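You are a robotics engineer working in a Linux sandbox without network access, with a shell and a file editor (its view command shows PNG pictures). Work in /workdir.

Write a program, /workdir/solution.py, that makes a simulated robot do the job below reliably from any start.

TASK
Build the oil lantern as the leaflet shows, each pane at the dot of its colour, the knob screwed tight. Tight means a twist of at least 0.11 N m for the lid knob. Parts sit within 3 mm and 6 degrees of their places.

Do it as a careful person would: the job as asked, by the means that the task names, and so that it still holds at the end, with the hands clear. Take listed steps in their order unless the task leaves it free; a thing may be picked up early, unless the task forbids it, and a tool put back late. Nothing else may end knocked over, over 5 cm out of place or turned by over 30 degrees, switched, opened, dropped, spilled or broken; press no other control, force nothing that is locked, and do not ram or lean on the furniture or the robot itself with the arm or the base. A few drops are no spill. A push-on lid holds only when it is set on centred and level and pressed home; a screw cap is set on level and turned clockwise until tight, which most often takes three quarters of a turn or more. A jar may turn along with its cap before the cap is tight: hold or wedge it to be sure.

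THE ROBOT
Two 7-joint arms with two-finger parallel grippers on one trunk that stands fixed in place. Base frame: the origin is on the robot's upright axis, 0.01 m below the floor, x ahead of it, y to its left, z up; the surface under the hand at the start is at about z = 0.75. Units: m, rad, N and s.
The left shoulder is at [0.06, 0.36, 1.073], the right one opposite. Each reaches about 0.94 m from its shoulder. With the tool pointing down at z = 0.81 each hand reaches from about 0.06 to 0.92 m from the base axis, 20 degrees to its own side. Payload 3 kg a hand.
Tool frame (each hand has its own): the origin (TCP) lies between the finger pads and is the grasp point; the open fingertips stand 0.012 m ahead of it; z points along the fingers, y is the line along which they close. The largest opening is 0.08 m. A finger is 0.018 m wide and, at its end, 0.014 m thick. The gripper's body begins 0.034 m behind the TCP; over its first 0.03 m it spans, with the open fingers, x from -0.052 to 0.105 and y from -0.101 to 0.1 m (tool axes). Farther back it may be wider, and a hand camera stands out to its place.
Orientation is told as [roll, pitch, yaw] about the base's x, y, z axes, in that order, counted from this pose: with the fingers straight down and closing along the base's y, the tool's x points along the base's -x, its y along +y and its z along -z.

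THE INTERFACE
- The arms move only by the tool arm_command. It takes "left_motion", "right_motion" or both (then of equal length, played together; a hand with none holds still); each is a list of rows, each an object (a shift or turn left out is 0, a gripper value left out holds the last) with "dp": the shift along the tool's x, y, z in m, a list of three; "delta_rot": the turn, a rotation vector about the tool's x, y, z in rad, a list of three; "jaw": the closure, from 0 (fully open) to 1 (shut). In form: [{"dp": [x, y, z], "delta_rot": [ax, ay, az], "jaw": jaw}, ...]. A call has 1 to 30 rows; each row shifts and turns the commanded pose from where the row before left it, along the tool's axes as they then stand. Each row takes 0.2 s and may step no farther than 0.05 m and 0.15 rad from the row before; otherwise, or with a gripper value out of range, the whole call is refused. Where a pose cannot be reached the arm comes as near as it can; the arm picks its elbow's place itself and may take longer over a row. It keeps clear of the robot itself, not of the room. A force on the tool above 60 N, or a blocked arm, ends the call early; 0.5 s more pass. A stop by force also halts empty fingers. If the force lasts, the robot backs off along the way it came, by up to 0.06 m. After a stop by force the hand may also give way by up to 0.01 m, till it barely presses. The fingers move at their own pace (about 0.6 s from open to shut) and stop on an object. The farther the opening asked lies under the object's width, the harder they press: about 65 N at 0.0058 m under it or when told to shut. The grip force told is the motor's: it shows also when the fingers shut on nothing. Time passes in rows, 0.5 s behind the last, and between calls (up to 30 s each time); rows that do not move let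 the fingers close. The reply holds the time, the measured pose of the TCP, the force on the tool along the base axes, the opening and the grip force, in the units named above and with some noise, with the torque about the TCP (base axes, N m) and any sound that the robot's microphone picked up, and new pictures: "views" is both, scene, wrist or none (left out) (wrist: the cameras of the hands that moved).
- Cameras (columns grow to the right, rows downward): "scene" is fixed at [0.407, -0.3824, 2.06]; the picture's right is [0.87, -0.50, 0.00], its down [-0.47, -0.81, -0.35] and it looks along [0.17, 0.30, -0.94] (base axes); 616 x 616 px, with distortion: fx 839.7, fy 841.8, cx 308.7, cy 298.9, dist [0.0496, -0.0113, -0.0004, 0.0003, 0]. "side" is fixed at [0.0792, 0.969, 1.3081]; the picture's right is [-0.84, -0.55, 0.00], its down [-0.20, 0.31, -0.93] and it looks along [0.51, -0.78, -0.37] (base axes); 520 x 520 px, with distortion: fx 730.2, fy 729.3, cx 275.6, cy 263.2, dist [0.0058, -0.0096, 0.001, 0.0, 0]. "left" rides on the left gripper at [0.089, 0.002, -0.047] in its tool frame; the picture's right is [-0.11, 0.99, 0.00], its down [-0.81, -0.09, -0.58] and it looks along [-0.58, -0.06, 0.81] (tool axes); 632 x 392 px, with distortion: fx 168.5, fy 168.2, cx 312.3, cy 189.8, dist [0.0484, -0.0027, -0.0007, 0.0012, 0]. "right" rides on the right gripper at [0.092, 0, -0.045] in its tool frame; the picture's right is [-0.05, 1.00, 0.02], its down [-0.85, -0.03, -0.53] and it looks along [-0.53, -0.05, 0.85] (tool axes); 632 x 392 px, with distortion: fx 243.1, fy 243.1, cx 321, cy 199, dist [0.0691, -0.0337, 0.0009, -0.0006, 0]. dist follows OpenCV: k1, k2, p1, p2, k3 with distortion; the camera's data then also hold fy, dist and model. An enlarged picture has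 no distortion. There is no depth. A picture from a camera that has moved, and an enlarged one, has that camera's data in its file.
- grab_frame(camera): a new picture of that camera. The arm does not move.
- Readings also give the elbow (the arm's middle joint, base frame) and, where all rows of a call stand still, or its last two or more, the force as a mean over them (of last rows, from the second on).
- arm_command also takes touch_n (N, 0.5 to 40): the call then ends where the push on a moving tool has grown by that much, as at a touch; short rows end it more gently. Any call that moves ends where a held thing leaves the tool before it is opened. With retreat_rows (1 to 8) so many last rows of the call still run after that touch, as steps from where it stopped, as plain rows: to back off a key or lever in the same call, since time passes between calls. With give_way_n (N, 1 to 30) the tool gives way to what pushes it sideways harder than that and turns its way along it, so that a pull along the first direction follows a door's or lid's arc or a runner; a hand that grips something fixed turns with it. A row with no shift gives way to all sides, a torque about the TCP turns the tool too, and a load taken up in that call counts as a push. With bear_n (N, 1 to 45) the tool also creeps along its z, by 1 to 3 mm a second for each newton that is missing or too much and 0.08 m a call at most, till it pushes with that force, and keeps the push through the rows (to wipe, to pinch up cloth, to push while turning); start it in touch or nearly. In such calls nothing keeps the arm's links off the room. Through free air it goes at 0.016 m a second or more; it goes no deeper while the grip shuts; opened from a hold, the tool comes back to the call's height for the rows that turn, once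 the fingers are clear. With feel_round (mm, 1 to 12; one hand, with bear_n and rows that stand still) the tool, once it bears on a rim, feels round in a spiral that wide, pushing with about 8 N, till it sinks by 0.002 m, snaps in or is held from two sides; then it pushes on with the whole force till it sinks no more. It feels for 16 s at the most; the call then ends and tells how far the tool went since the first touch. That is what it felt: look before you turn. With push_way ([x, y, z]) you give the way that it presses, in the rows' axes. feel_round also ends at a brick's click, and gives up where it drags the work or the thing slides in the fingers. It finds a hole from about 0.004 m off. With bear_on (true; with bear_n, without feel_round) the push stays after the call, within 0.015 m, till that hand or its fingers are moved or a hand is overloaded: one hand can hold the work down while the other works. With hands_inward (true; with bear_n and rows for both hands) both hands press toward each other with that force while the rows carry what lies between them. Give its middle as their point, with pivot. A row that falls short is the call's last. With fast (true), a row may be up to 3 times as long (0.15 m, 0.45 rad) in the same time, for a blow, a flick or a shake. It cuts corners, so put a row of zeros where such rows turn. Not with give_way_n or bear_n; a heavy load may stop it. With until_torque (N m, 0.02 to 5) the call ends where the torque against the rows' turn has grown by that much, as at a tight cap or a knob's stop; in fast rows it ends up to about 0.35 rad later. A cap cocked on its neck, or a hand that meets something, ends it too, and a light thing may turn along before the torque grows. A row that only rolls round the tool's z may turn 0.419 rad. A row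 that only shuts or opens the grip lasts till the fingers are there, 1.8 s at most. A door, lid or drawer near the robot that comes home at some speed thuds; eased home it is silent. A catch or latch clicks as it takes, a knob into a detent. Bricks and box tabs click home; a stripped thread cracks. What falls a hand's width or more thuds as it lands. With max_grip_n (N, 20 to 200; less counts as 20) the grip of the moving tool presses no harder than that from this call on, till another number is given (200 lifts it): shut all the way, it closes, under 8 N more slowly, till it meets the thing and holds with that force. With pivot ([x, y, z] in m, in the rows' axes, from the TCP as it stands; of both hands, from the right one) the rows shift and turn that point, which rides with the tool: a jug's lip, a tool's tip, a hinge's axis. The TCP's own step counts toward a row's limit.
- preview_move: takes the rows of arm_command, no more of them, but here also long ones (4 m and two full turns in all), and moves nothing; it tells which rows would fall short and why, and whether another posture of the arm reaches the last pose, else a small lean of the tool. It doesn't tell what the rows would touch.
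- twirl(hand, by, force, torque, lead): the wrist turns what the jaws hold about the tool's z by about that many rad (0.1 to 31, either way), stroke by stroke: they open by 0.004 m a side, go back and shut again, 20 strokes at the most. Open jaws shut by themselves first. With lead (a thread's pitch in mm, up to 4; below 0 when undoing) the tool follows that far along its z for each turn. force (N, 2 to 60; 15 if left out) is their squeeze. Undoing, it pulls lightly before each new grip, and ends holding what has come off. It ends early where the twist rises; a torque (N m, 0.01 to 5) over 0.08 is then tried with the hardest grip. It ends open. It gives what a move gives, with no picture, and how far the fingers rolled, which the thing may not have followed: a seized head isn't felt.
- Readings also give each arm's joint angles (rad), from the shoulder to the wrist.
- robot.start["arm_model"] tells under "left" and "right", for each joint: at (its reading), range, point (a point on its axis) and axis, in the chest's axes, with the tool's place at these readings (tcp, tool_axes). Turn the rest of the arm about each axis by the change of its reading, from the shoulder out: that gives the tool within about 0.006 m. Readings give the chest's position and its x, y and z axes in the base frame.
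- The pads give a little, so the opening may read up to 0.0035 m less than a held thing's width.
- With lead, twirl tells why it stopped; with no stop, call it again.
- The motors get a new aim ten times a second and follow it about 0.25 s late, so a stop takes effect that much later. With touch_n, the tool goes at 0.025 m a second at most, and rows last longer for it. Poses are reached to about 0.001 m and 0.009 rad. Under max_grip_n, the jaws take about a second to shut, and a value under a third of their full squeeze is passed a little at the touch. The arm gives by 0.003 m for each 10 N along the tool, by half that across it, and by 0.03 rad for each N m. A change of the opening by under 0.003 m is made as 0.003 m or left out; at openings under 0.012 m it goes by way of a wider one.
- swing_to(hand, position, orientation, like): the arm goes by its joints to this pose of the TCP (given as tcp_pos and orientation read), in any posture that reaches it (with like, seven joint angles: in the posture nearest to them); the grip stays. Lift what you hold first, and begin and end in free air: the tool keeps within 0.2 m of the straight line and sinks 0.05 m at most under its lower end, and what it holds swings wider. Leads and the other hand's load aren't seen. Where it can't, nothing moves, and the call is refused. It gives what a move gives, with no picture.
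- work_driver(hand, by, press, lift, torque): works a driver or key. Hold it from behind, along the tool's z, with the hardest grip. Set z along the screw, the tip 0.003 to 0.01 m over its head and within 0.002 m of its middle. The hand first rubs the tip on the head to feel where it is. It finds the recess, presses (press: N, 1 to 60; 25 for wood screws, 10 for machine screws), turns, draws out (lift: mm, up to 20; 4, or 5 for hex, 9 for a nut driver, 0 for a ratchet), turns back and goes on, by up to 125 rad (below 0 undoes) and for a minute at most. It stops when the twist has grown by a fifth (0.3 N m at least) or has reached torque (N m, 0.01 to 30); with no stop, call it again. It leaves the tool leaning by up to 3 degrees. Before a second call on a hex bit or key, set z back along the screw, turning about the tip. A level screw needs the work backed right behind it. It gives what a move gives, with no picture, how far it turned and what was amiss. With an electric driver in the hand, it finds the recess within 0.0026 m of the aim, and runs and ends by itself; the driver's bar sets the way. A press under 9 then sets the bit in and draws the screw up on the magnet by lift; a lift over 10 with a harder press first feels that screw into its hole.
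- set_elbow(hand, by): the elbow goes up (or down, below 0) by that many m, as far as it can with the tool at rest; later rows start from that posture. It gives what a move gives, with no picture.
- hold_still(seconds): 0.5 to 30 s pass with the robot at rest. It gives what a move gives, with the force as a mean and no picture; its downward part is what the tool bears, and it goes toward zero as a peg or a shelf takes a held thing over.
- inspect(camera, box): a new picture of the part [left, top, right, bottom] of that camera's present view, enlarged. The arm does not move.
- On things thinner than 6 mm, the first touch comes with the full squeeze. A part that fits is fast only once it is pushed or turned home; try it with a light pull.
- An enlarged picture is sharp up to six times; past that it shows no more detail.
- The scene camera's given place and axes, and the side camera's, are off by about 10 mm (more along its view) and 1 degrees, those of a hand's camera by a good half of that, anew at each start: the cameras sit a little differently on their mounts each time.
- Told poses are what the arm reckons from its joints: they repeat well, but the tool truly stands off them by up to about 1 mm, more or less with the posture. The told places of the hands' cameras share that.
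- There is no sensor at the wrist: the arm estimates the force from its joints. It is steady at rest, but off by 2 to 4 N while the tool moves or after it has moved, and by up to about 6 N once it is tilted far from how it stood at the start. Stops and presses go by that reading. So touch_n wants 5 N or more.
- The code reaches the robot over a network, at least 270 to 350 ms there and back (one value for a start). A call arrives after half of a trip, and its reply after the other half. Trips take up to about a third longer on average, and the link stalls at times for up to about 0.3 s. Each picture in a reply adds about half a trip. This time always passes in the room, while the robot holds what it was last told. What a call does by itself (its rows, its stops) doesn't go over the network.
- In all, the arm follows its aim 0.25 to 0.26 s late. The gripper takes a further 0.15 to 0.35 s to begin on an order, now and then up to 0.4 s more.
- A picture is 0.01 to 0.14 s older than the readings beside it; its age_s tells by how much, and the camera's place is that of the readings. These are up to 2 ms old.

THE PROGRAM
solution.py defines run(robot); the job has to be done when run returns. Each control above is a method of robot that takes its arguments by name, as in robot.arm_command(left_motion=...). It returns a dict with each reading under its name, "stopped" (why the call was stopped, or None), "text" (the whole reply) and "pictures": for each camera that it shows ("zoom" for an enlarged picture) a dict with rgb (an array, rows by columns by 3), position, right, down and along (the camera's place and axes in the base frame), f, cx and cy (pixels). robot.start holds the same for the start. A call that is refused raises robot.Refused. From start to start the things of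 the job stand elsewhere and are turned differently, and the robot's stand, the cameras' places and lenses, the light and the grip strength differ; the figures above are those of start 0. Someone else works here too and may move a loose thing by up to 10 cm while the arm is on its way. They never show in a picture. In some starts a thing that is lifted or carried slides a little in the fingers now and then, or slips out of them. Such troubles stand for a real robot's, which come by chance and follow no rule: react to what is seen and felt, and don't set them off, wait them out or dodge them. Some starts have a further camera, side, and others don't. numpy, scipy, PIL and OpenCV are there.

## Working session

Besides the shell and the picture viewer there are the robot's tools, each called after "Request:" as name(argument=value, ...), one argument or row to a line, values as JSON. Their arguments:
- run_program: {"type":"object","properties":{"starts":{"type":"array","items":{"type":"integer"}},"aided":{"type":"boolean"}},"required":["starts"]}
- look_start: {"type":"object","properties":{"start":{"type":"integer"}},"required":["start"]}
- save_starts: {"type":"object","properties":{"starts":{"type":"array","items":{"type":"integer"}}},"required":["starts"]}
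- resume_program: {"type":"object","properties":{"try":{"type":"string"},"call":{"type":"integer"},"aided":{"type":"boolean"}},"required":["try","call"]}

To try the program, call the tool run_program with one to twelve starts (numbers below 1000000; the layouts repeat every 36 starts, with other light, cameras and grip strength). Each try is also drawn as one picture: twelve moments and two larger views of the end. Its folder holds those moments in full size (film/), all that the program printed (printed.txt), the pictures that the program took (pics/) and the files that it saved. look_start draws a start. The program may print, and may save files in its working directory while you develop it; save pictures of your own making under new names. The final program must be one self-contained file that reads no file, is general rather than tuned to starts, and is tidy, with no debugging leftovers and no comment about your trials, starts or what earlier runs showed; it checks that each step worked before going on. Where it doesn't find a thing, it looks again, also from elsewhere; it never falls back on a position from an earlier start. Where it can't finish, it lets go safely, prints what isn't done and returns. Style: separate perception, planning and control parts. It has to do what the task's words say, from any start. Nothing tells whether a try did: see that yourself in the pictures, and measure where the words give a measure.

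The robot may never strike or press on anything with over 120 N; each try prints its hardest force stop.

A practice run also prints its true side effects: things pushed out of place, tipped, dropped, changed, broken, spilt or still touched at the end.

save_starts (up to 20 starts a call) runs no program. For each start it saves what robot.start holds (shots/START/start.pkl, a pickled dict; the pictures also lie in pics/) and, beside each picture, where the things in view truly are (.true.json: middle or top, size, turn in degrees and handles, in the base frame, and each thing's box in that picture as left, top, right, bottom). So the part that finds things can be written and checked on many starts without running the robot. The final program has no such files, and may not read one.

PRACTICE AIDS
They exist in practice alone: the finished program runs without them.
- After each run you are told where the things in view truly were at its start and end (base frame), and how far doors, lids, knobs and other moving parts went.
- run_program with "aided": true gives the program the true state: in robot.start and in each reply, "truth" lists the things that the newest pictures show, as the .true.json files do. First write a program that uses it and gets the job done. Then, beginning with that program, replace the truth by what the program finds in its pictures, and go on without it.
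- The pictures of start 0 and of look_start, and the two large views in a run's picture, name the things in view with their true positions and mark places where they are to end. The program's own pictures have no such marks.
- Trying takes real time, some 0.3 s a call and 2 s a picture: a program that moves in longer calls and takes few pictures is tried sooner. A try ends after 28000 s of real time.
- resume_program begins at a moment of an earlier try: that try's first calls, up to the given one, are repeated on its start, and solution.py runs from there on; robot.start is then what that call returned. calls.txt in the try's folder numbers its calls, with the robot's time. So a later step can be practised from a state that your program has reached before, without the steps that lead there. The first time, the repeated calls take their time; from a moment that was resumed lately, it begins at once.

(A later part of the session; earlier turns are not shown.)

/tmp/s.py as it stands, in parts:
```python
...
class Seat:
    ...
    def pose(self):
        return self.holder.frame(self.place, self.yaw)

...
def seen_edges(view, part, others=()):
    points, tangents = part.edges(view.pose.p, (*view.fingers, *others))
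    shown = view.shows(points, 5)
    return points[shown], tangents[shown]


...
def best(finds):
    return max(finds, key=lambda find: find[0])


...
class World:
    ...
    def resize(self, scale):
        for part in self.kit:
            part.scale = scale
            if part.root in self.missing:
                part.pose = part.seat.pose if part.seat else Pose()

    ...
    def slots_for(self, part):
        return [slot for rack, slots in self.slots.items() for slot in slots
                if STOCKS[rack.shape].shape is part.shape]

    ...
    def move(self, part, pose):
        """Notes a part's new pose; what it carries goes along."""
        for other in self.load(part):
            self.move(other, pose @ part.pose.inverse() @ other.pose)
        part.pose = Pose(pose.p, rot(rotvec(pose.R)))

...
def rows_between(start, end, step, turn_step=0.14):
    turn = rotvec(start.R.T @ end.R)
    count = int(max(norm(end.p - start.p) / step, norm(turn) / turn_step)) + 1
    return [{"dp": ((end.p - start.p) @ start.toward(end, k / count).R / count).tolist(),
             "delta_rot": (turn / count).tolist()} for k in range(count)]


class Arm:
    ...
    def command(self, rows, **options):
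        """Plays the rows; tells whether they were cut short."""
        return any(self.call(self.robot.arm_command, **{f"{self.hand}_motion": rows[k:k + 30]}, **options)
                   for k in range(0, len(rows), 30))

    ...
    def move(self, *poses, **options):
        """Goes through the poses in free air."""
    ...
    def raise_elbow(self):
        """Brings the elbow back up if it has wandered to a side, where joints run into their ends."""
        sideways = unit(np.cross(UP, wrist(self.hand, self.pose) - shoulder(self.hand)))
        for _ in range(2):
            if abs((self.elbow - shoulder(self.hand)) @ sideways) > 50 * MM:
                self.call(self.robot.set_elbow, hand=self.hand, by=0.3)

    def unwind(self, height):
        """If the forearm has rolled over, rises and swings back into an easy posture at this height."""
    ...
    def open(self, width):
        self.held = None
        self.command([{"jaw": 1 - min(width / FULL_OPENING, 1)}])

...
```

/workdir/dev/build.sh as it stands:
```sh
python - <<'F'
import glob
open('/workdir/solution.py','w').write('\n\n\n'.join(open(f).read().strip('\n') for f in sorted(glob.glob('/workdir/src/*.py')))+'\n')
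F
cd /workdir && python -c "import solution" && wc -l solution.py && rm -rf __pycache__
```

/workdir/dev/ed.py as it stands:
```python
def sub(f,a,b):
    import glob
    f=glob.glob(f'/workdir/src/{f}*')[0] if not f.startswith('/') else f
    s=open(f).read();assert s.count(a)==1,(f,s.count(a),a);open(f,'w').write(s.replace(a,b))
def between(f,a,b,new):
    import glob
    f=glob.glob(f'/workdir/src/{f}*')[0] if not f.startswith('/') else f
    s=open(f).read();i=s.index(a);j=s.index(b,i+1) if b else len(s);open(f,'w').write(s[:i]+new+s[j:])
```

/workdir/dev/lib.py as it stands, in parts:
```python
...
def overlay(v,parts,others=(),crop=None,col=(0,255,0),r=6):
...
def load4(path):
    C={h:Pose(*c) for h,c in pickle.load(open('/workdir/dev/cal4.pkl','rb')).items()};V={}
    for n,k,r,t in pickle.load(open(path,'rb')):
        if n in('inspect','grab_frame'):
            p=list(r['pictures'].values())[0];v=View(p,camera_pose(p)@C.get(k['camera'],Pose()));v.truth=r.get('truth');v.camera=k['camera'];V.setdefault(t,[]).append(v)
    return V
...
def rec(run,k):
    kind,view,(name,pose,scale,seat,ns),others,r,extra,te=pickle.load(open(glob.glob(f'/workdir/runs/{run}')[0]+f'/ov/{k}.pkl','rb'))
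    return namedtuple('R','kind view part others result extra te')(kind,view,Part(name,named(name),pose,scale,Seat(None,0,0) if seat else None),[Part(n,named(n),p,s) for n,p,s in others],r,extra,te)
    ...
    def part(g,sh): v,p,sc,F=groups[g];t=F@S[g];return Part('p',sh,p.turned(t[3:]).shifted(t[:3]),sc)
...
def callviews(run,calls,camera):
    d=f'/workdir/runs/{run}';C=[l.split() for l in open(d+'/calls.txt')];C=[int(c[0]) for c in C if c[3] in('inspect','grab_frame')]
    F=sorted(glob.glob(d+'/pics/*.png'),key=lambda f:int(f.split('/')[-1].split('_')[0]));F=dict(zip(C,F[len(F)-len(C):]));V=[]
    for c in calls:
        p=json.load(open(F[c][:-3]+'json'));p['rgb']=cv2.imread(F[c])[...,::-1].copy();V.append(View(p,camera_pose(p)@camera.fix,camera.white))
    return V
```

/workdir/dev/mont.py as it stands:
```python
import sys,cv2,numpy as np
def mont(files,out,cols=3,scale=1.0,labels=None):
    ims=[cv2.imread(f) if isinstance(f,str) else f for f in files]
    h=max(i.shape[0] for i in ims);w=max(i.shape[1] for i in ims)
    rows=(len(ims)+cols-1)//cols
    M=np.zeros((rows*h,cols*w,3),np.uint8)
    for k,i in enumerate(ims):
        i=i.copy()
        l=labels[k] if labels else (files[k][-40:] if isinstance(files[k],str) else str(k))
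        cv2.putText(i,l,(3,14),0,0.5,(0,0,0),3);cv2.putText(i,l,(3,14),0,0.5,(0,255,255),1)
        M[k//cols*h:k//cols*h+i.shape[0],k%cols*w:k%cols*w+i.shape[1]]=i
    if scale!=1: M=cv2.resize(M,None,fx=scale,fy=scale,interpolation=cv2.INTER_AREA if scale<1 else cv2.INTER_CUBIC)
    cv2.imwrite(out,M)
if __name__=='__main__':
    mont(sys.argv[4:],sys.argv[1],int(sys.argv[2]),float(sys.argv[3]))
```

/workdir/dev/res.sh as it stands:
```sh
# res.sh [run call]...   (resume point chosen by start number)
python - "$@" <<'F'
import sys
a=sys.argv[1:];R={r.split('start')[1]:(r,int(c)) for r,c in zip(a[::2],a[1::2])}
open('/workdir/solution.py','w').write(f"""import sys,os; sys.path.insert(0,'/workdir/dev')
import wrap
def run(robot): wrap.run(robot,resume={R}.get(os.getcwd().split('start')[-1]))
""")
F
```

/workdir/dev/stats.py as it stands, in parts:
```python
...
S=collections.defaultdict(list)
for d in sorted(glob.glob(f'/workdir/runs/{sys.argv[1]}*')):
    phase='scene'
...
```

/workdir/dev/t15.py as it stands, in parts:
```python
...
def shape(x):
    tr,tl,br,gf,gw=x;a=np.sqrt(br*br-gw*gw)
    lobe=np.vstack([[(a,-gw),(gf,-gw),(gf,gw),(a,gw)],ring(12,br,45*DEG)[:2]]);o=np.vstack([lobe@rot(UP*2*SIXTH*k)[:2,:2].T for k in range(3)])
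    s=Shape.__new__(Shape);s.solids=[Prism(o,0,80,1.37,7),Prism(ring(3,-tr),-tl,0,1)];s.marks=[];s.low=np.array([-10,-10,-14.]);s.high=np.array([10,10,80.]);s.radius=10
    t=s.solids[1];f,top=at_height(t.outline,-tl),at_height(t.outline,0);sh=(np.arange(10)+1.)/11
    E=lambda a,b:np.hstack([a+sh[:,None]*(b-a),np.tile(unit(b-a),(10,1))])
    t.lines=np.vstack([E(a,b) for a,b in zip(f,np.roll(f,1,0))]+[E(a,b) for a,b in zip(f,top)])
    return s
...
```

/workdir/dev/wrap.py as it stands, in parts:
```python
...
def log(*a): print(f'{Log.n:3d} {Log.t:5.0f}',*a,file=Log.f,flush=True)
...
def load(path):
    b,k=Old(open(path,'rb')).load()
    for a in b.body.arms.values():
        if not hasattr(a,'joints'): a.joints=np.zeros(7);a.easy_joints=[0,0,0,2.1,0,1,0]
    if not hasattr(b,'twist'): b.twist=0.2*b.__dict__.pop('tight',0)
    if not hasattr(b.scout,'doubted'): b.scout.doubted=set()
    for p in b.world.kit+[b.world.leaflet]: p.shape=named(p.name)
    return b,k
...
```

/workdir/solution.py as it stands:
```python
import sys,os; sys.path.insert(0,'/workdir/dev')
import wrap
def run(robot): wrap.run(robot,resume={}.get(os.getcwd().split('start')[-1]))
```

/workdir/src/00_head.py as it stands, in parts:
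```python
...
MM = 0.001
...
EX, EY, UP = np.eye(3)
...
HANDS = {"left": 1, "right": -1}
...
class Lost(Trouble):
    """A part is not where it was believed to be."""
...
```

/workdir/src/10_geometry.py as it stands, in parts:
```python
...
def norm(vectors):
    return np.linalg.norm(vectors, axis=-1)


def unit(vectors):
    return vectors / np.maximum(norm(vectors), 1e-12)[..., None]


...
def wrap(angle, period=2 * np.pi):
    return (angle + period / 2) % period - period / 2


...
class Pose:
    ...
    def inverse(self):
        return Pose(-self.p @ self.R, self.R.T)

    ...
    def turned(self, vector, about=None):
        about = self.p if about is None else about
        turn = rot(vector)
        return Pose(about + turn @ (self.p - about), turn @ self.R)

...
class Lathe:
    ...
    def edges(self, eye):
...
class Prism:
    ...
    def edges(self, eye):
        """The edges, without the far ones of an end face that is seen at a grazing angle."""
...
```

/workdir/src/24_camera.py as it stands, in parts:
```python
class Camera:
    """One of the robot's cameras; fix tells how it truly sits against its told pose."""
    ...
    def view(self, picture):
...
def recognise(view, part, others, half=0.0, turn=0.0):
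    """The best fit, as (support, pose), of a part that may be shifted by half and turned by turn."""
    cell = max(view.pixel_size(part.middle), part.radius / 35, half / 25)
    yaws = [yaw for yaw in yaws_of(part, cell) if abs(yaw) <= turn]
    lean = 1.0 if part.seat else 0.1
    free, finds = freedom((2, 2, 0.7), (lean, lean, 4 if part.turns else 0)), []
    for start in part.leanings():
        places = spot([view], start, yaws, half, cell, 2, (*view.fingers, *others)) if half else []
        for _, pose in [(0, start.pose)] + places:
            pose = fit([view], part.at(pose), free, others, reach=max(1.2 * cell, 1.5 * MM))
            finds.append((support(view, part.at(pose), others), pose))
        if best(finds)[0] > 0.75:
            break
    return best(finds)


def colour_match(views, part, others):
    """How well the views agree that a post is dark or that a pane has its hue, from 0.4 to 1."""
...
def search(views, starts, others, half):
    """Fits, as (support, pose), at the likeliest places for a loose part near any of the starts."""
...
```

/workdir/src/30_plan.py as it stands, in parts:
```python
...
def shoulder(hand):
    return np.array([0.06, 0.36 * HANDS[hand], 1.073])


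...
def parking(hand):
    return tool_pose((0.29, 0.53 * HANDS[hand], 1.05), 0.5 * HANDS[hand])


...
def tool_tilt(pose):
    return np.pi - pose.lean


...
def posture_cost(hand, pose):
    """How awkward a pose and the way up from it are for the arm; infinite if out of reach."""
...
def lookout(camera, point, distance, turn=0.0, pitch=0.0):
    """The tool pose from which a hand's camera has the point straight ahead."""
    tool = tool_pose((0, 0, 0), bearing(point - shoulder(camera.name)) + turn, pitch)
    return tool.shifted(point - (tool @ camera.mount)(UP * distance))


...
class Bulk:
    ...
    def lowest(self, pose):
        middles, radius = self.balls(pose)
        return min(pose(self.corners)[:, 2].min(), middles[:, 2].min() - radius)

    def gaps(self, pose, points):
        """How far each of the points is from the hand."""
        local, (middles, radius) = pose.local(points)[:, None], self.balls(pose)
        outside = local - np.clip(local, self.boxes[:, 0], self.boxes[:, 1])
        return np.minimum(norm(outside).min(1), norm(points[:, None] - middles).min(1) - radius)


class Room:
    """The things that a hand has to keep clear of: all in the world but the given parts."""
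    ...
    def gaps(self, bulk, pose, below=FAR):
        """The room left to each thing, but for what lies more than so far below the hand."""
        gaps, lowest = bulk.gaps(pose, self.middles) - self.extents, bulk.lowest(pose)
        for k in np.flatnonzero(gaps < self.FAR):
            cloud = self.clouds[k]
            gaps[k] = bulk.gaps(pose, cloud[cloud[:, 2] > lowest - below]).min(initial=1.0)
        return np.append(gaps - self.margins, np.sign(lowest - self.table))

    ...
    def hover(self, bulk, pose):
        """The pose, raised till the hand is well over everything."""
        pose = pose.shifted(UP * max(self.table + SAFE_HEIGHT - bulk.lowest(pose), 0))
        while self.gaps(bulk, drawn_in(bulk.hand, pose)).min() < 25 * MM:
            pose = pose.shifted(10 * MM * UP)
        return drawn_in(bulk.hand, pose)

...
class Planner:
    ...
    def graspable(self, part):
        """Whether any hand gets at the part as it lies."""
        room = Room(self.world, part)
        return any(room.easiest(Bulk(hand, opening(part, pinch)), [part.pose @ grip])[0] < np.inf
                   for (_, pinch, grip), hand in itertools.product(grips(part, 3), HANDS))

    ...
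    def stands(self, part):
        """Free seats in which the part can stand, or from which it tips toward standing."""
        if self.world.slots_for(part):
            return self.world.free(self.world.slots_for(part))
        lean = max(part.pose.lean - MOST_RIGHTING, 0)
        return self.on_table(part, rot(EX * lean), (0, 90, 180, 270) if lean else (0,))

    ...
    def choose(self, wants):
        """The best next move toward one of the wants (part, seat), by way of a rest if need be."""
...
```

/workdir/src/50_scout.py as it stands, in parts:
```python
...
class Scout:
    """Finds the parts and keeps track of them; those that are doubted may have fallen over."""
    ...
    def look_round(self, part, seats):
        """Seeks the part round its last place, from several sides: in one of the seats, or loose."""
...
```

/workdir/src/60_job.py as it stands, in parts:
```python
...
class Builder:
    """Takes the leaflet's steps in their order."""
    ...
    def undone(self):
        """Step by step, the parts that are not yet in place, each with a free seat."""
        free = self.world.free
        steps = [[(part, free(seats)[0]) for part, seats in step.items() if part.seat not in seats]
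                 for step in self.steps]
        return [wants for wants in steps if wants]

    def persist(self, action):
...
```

View /tmp/a.png

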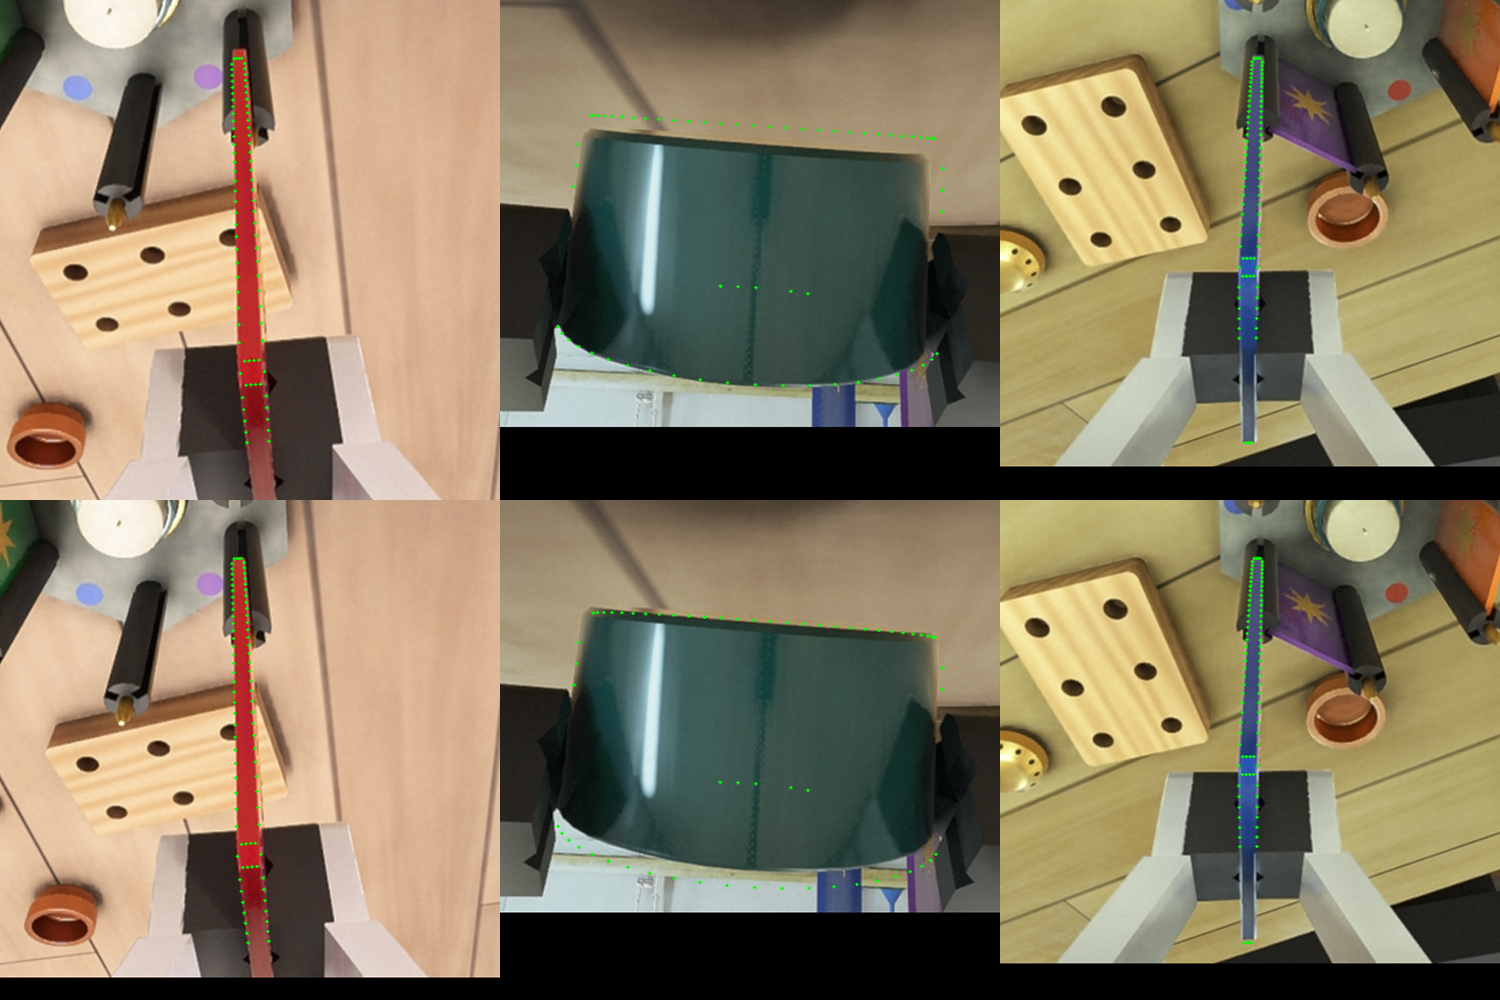

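```bash
cd /workdir/dev; python - <<'E'
from ed import *
sub('24','''        if best(finds)[0] > 0.75:
            break
    return best(finds)


def colour_match''','''        if best(finds)[0] > 0.75:
            break
    return max(finds, key=lambda find: find[0] - 10 * min(norm(find[1].p - part.pose.p), 4 * MM))


def colour_match''')
sub('24','''    """The best fit, as (support, pose), of a part that may be shifted by half and turned by turn."""
''','''    """The best fit, as (support, pose), of a part that may be shifted by half and turned by turn.

    Of fits that are about equally good, the one nearest to its believed place counts.
    """
''')
E
cat > t37.py <<'E'
import re
from lib import *
import wrap
N=0
for d in sorted(glob.glob('/workdir/runs/'+sys.argv[1])):
    prev=''
    for l in open(d+'/log.txt'):
        m=re.search(r'#(\d+) see (\w+ pane|post \d)',l)
        if m:
            R=rec(d.split('/')[-1],m.group(1))
            if not R.part.seat: continue
            N+=1
            if 'pane' in l and R.part.pose.p[2]<min(o.pose.p[2] for o in R.others)+0.01: R.part.seat.play=5*DEG
            s,p=recognise(R.view,R.part,R.others,*R.extra['args'])
            if s<R.result[0]-0.08 or norm(p.p-R.result[1].p)>0.7*MM or abs(wrap(p.yaw-R.result[1].yaw,2*np.pi/R.part.shape.turns))>2*DEG or ('reached' in prev and norm(p.p-R.part.pose.p)>1.5*MM): print(d[-3:],m.group(1),R.part.name,'close'*('reached' in prev),round(R.result[0],2),round(s,2),'old',(R.result[1].p-R.part.pose.p)/MM,'new',(p.p-R.part.pose.p)/MM,round((p.yaw-R.result[1].yaw)/DEG,1),R.te)
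        prev=l
print(N)
E
(python t37.py '046*15?' > /tmp/o1 &  python t37.py '050*' > /tmp/o2; wait); cat /tmp/o1 /tmp/o2
```

```text
Traceback (most recent call last):
  File "/workdir/dev/t37.py", line 15, in <module>
    if s<R.result[0]-0.08 or norm(p.p-R.result[1].p)>0.7*MM or abs(wrap(p.yaw-R.result[1].yaw,2*np.pi/R.part.shape.turns))>2*DEG or ('reached' in prev and norm(p.p-R.part.pose.p)>1.5*MM): print(d[-3:],m.group(1),R.part.name,'close'*('reached' in prev),round(R.result[0],2),round(s,2),'old',(R.result[1].p-R.part.pose.p)/MM,'new',(p.p-R.part.pose.p)/MM,round((p.yaw-R.result[1].yaw)/DEG,1),R.te)
                                                                   ~~~~^^^^^^^^^^^^^^^^^^^^^^^^^^^^^^^^^^^^^^^^^^^^^^^^^^
TypeError: 'module' object is not callable
Traceback (most recent call last):
  File "/workdir/dev/t37.py", line 15, in <module>
    if s<R.result[0]-0.08 or norm(p.p-R.result[1].p)>0.7*MM or abs(wrap(p.yaw-R.result[1].yaw,2*np.pi/R.part.shape.turns))>2*DEG or ('reached' in prev and norm(p.p-R.part.pose.p)>1.5*MM): print(d[-3:],m.group(1),R.part.name,'close'*('reached' in prev),round(R.result[0],2),round(s,2),'old',(R.result[1].p-R.part.pose.p)/MM,'new',(p.p-R.part.pose.p)/MM,round((p.yaw-R.result[1].yaw)/DEG,1),R.te)
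                                                                   ~~~~^^^^^^^^^^^^^^^^^^^^^^^^^^^^^^^^^^^^^^^^^^^^^^^^^^
TypeError: 'module' object is not callable
```

```bash
cd /workdir/dev; sed -i 's/^import wrap$/import wrap as W/' t37.py; (python t37.py '046*15?' > /tmp/o1 &  python t37.py '050*' > /tmp/o2; wait); cat /tmp/o1 /tmp/o2
```

```text
151 167 red pane close 0.8 0.86 old [ 1.614  3.703 -0.092] new [-0.167 -0.252 -0.068] 0.4 
153 180 purple pane  0.72 0.6 old [-0.122  0.128 -0.008] new [-0.056  0.106 -0.01 ] 0.0 
153 195 blue pane  0.9 0.81 old [ 0.179 -0.     0.057] new [ 0.189 -0.095  0.056] -0.3 
156 201 purple pane  0.59 0.41 old [ 0.194 -0.269  0.041] new [ 0.181 -0.253  0.037] -0.3 
249
t20 207 orange pane close 0.75 0.83 old [ 0.628 -3.696  0.061] new [0.164 0.531 0.072] -0.3 true[ 0.4 -3.7 -0.3]
269
```

```bash
cd /workdir/dev; cat > t33.py <<'E'
from lib import *
ims=[]
for run,k in (('046_start156',201),('046_start153',180),('050_start20',176)):
    R=rec(run,k);s,p=recognise(R.view,R.part,R.others,*R.extra['args']);print(s,len(seen_edges(R.view,R.part.at(p),R.others)[0]),len(R.part.at(p).edges(R.view.pose.p)[0]))
    ims.append(np.vstack([overlay(R.view,[R.part.at(p)],R.others,crop=500,r=r) for r in (0,9)]))
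cv2.imwrite('/tmp/a.png',np.hstack(ims))
E
python t33.py
```

```text
0.41217629478262185 32 112
0.6043336184525603 31 112
0.5660451931203073 20 112
```

View /tmp/a.png

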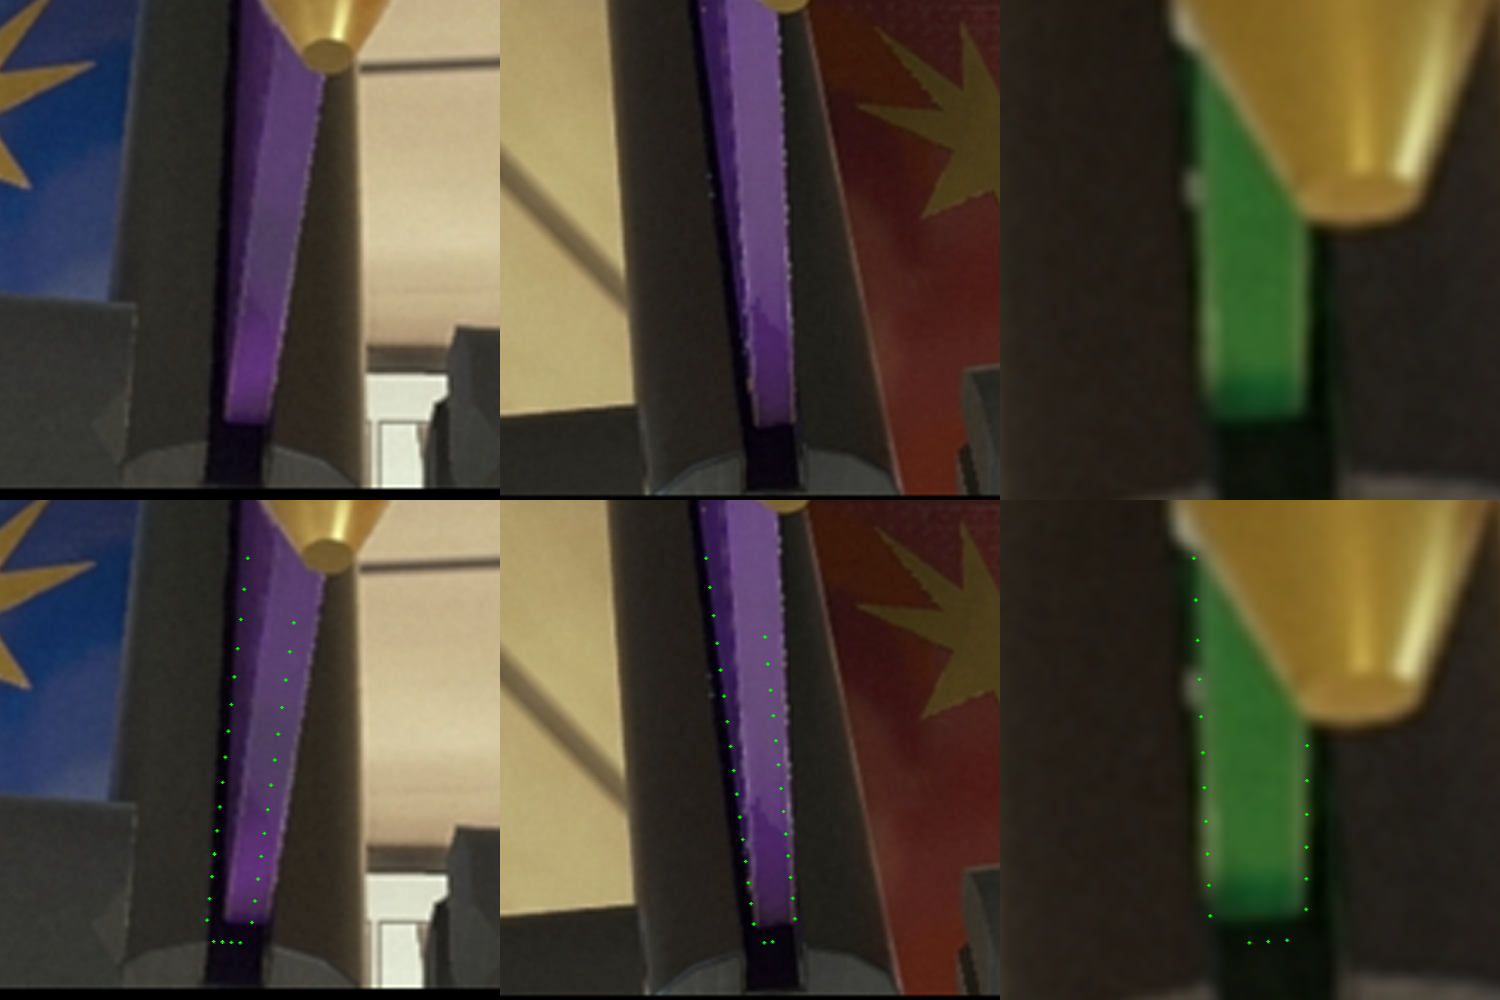

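```bash
cd /workdir/dev; cat > t32.py <<'E'
from lib import *
import wrap as W
R=rec('046_start156',201);print(recognise(R.view,R.part,R.others,4*MM,np.pi)[0])
b,_=W.load('/workdir/runs/050_start23/snap/321.pkl');w=b.world;cam=b.body.arms['left'].camera
far=callviews('049_start23',[333,336,338],cam)
part=min(w.posts,key=lambda p:norm(p.pose.p-(0.669,0.085,0.751)));slot=part.seat
Scout.from_sides=lambda s,p,m:far
t=time.time();print(b.scout.look_round(part,w.slots_for(part)),part.pose.lean/DEG,(part.pose.p-slot.pose.p)/MM,time.time()-t)
P=b.planner;print(P.graspable(part));p=P.choose([(part,s) for s in P.stands(part)]);print(p.cost,p.hand,p.pinch,tool_tilt(part.pose@p.grip)/DEG)
E
python t32.py; bash res.sh 050_start57 973; grep -n "^97[0-4] " ../runs/050_start57/calls.txt
```

```text
0.9533906495900807
True 22.462392765650687 [-0.887  0.509 -0.824] 53.58061099052429
True
1.9556534754672286 left Pinch(width=18.2, tips=62, play=10, aside=(0, 0), yaws=(0, 30, 60, 90, 120, 150, 180, 210, 240, 270, 300, 330), force=60, cost=0, edgewise=False) 11.961735805149972
970:970 2114.2 s arm_command
971:971 2116.2 s arm_command
972:972 2117.5 s arm_command
973:973 2122.2 s arm_command
974:974 2128.9 s arm_command
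```

Request:
resume_program(
  try="050_start57",
  call=973,
)

```text
start 57: the program ran to its end; ended at 2821 s after 297 calls; force stops 0; side effects: none; picture: runs/051_start57/film.png
truly, at the start (base frame, m): grooved post middle [0.578, 0.271, 0.81], turned 72.0 degrees; grooved post middle [0.594, 0.224, 0.81], turned -120.0 degrees; grooved post middle [0.623, 0.286, 0.81], turned -47.0 degrees; grooved post middle [0.639, 0.239, 0.81], turned 14.0 degrees; grooved post middle [0.668, 0.301, 0.81], turned -120.0 degrees; grooved post middle [0.684, 0.254, 0.81], turned 159.0 degrees; red pane middle [0.515, -0.108, 0.794], turned 71.0 degrees; orange pane middle [0.613, -0.14, 0.794], turned -109.0 degrees; yellow pane middle [0.58, -0.129, 0.794], turned -109.0 degrees; green pane middle [0.483, -0.097, 0.794], turned -109.0 degrees; blue pane middle [0.645, -0.151, 0.794], turned 71.0 degrees; purple pane middle [0.548, -0.118, 0.794], turned -109.0 degrees; drip dish middle [0.881, -0.229, 0.757], turned -179.0 degrees; candle cup middle [0.402, 0.26, 0.76], turned -82.0 degrees; votive candle middle [0.454, 0.124, 0.766], turned 87.0 degrees; lantern crown middle [0.55, -0.251, 0.754], turned 86.0 degrees
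truly, at the end (base frame, m): grooved post middle [0.746, 0.013, 0.806], turned 16.0 degrees; grooved post middle [0.731, -0.044, 0.806], turned -164.0 degrees; grooved post middle [0.674, -0.061, 0.806], turned -105.0 degrees; grooved post middle [0.632, -0.02, 0.806], turned 76.0 degrees; grooved post middle [0.703, 0.054, 0.806], turned -44.0 degrees; grooved post middle [0.646, 0.038, 0.806], turned 136.0 degrees; red pane middle [0.653, -0.04, 0.805], turned 136.0 degrees; orange pane middle [0.703, -0.053, 0.805], turned -164.0 degrees; yellow pane middle [0.739, -0.016, 0.805], turned -104.0 degrees; green pane middle [0.725, 0.033, 0.805], turned -44.0 degrees; blue pane middle [0.675, 0.047, 0.805], turned -164.0 degrees; purple pane middle [0.639, 0.009, 0.805], turned -104.0 degrees; drip dish middle [0.688, -0.004, 0.768], turned -137.0 degrees; candle cup middle [0.689, -0.003, 0.776], turned -51.0 degrees; votive candle middle [0.688, -0.004, 0.785], turned 88.0 degrees; lantern crown middle [0.689, -0.003, 0.852], turned -104.0 degrees
```

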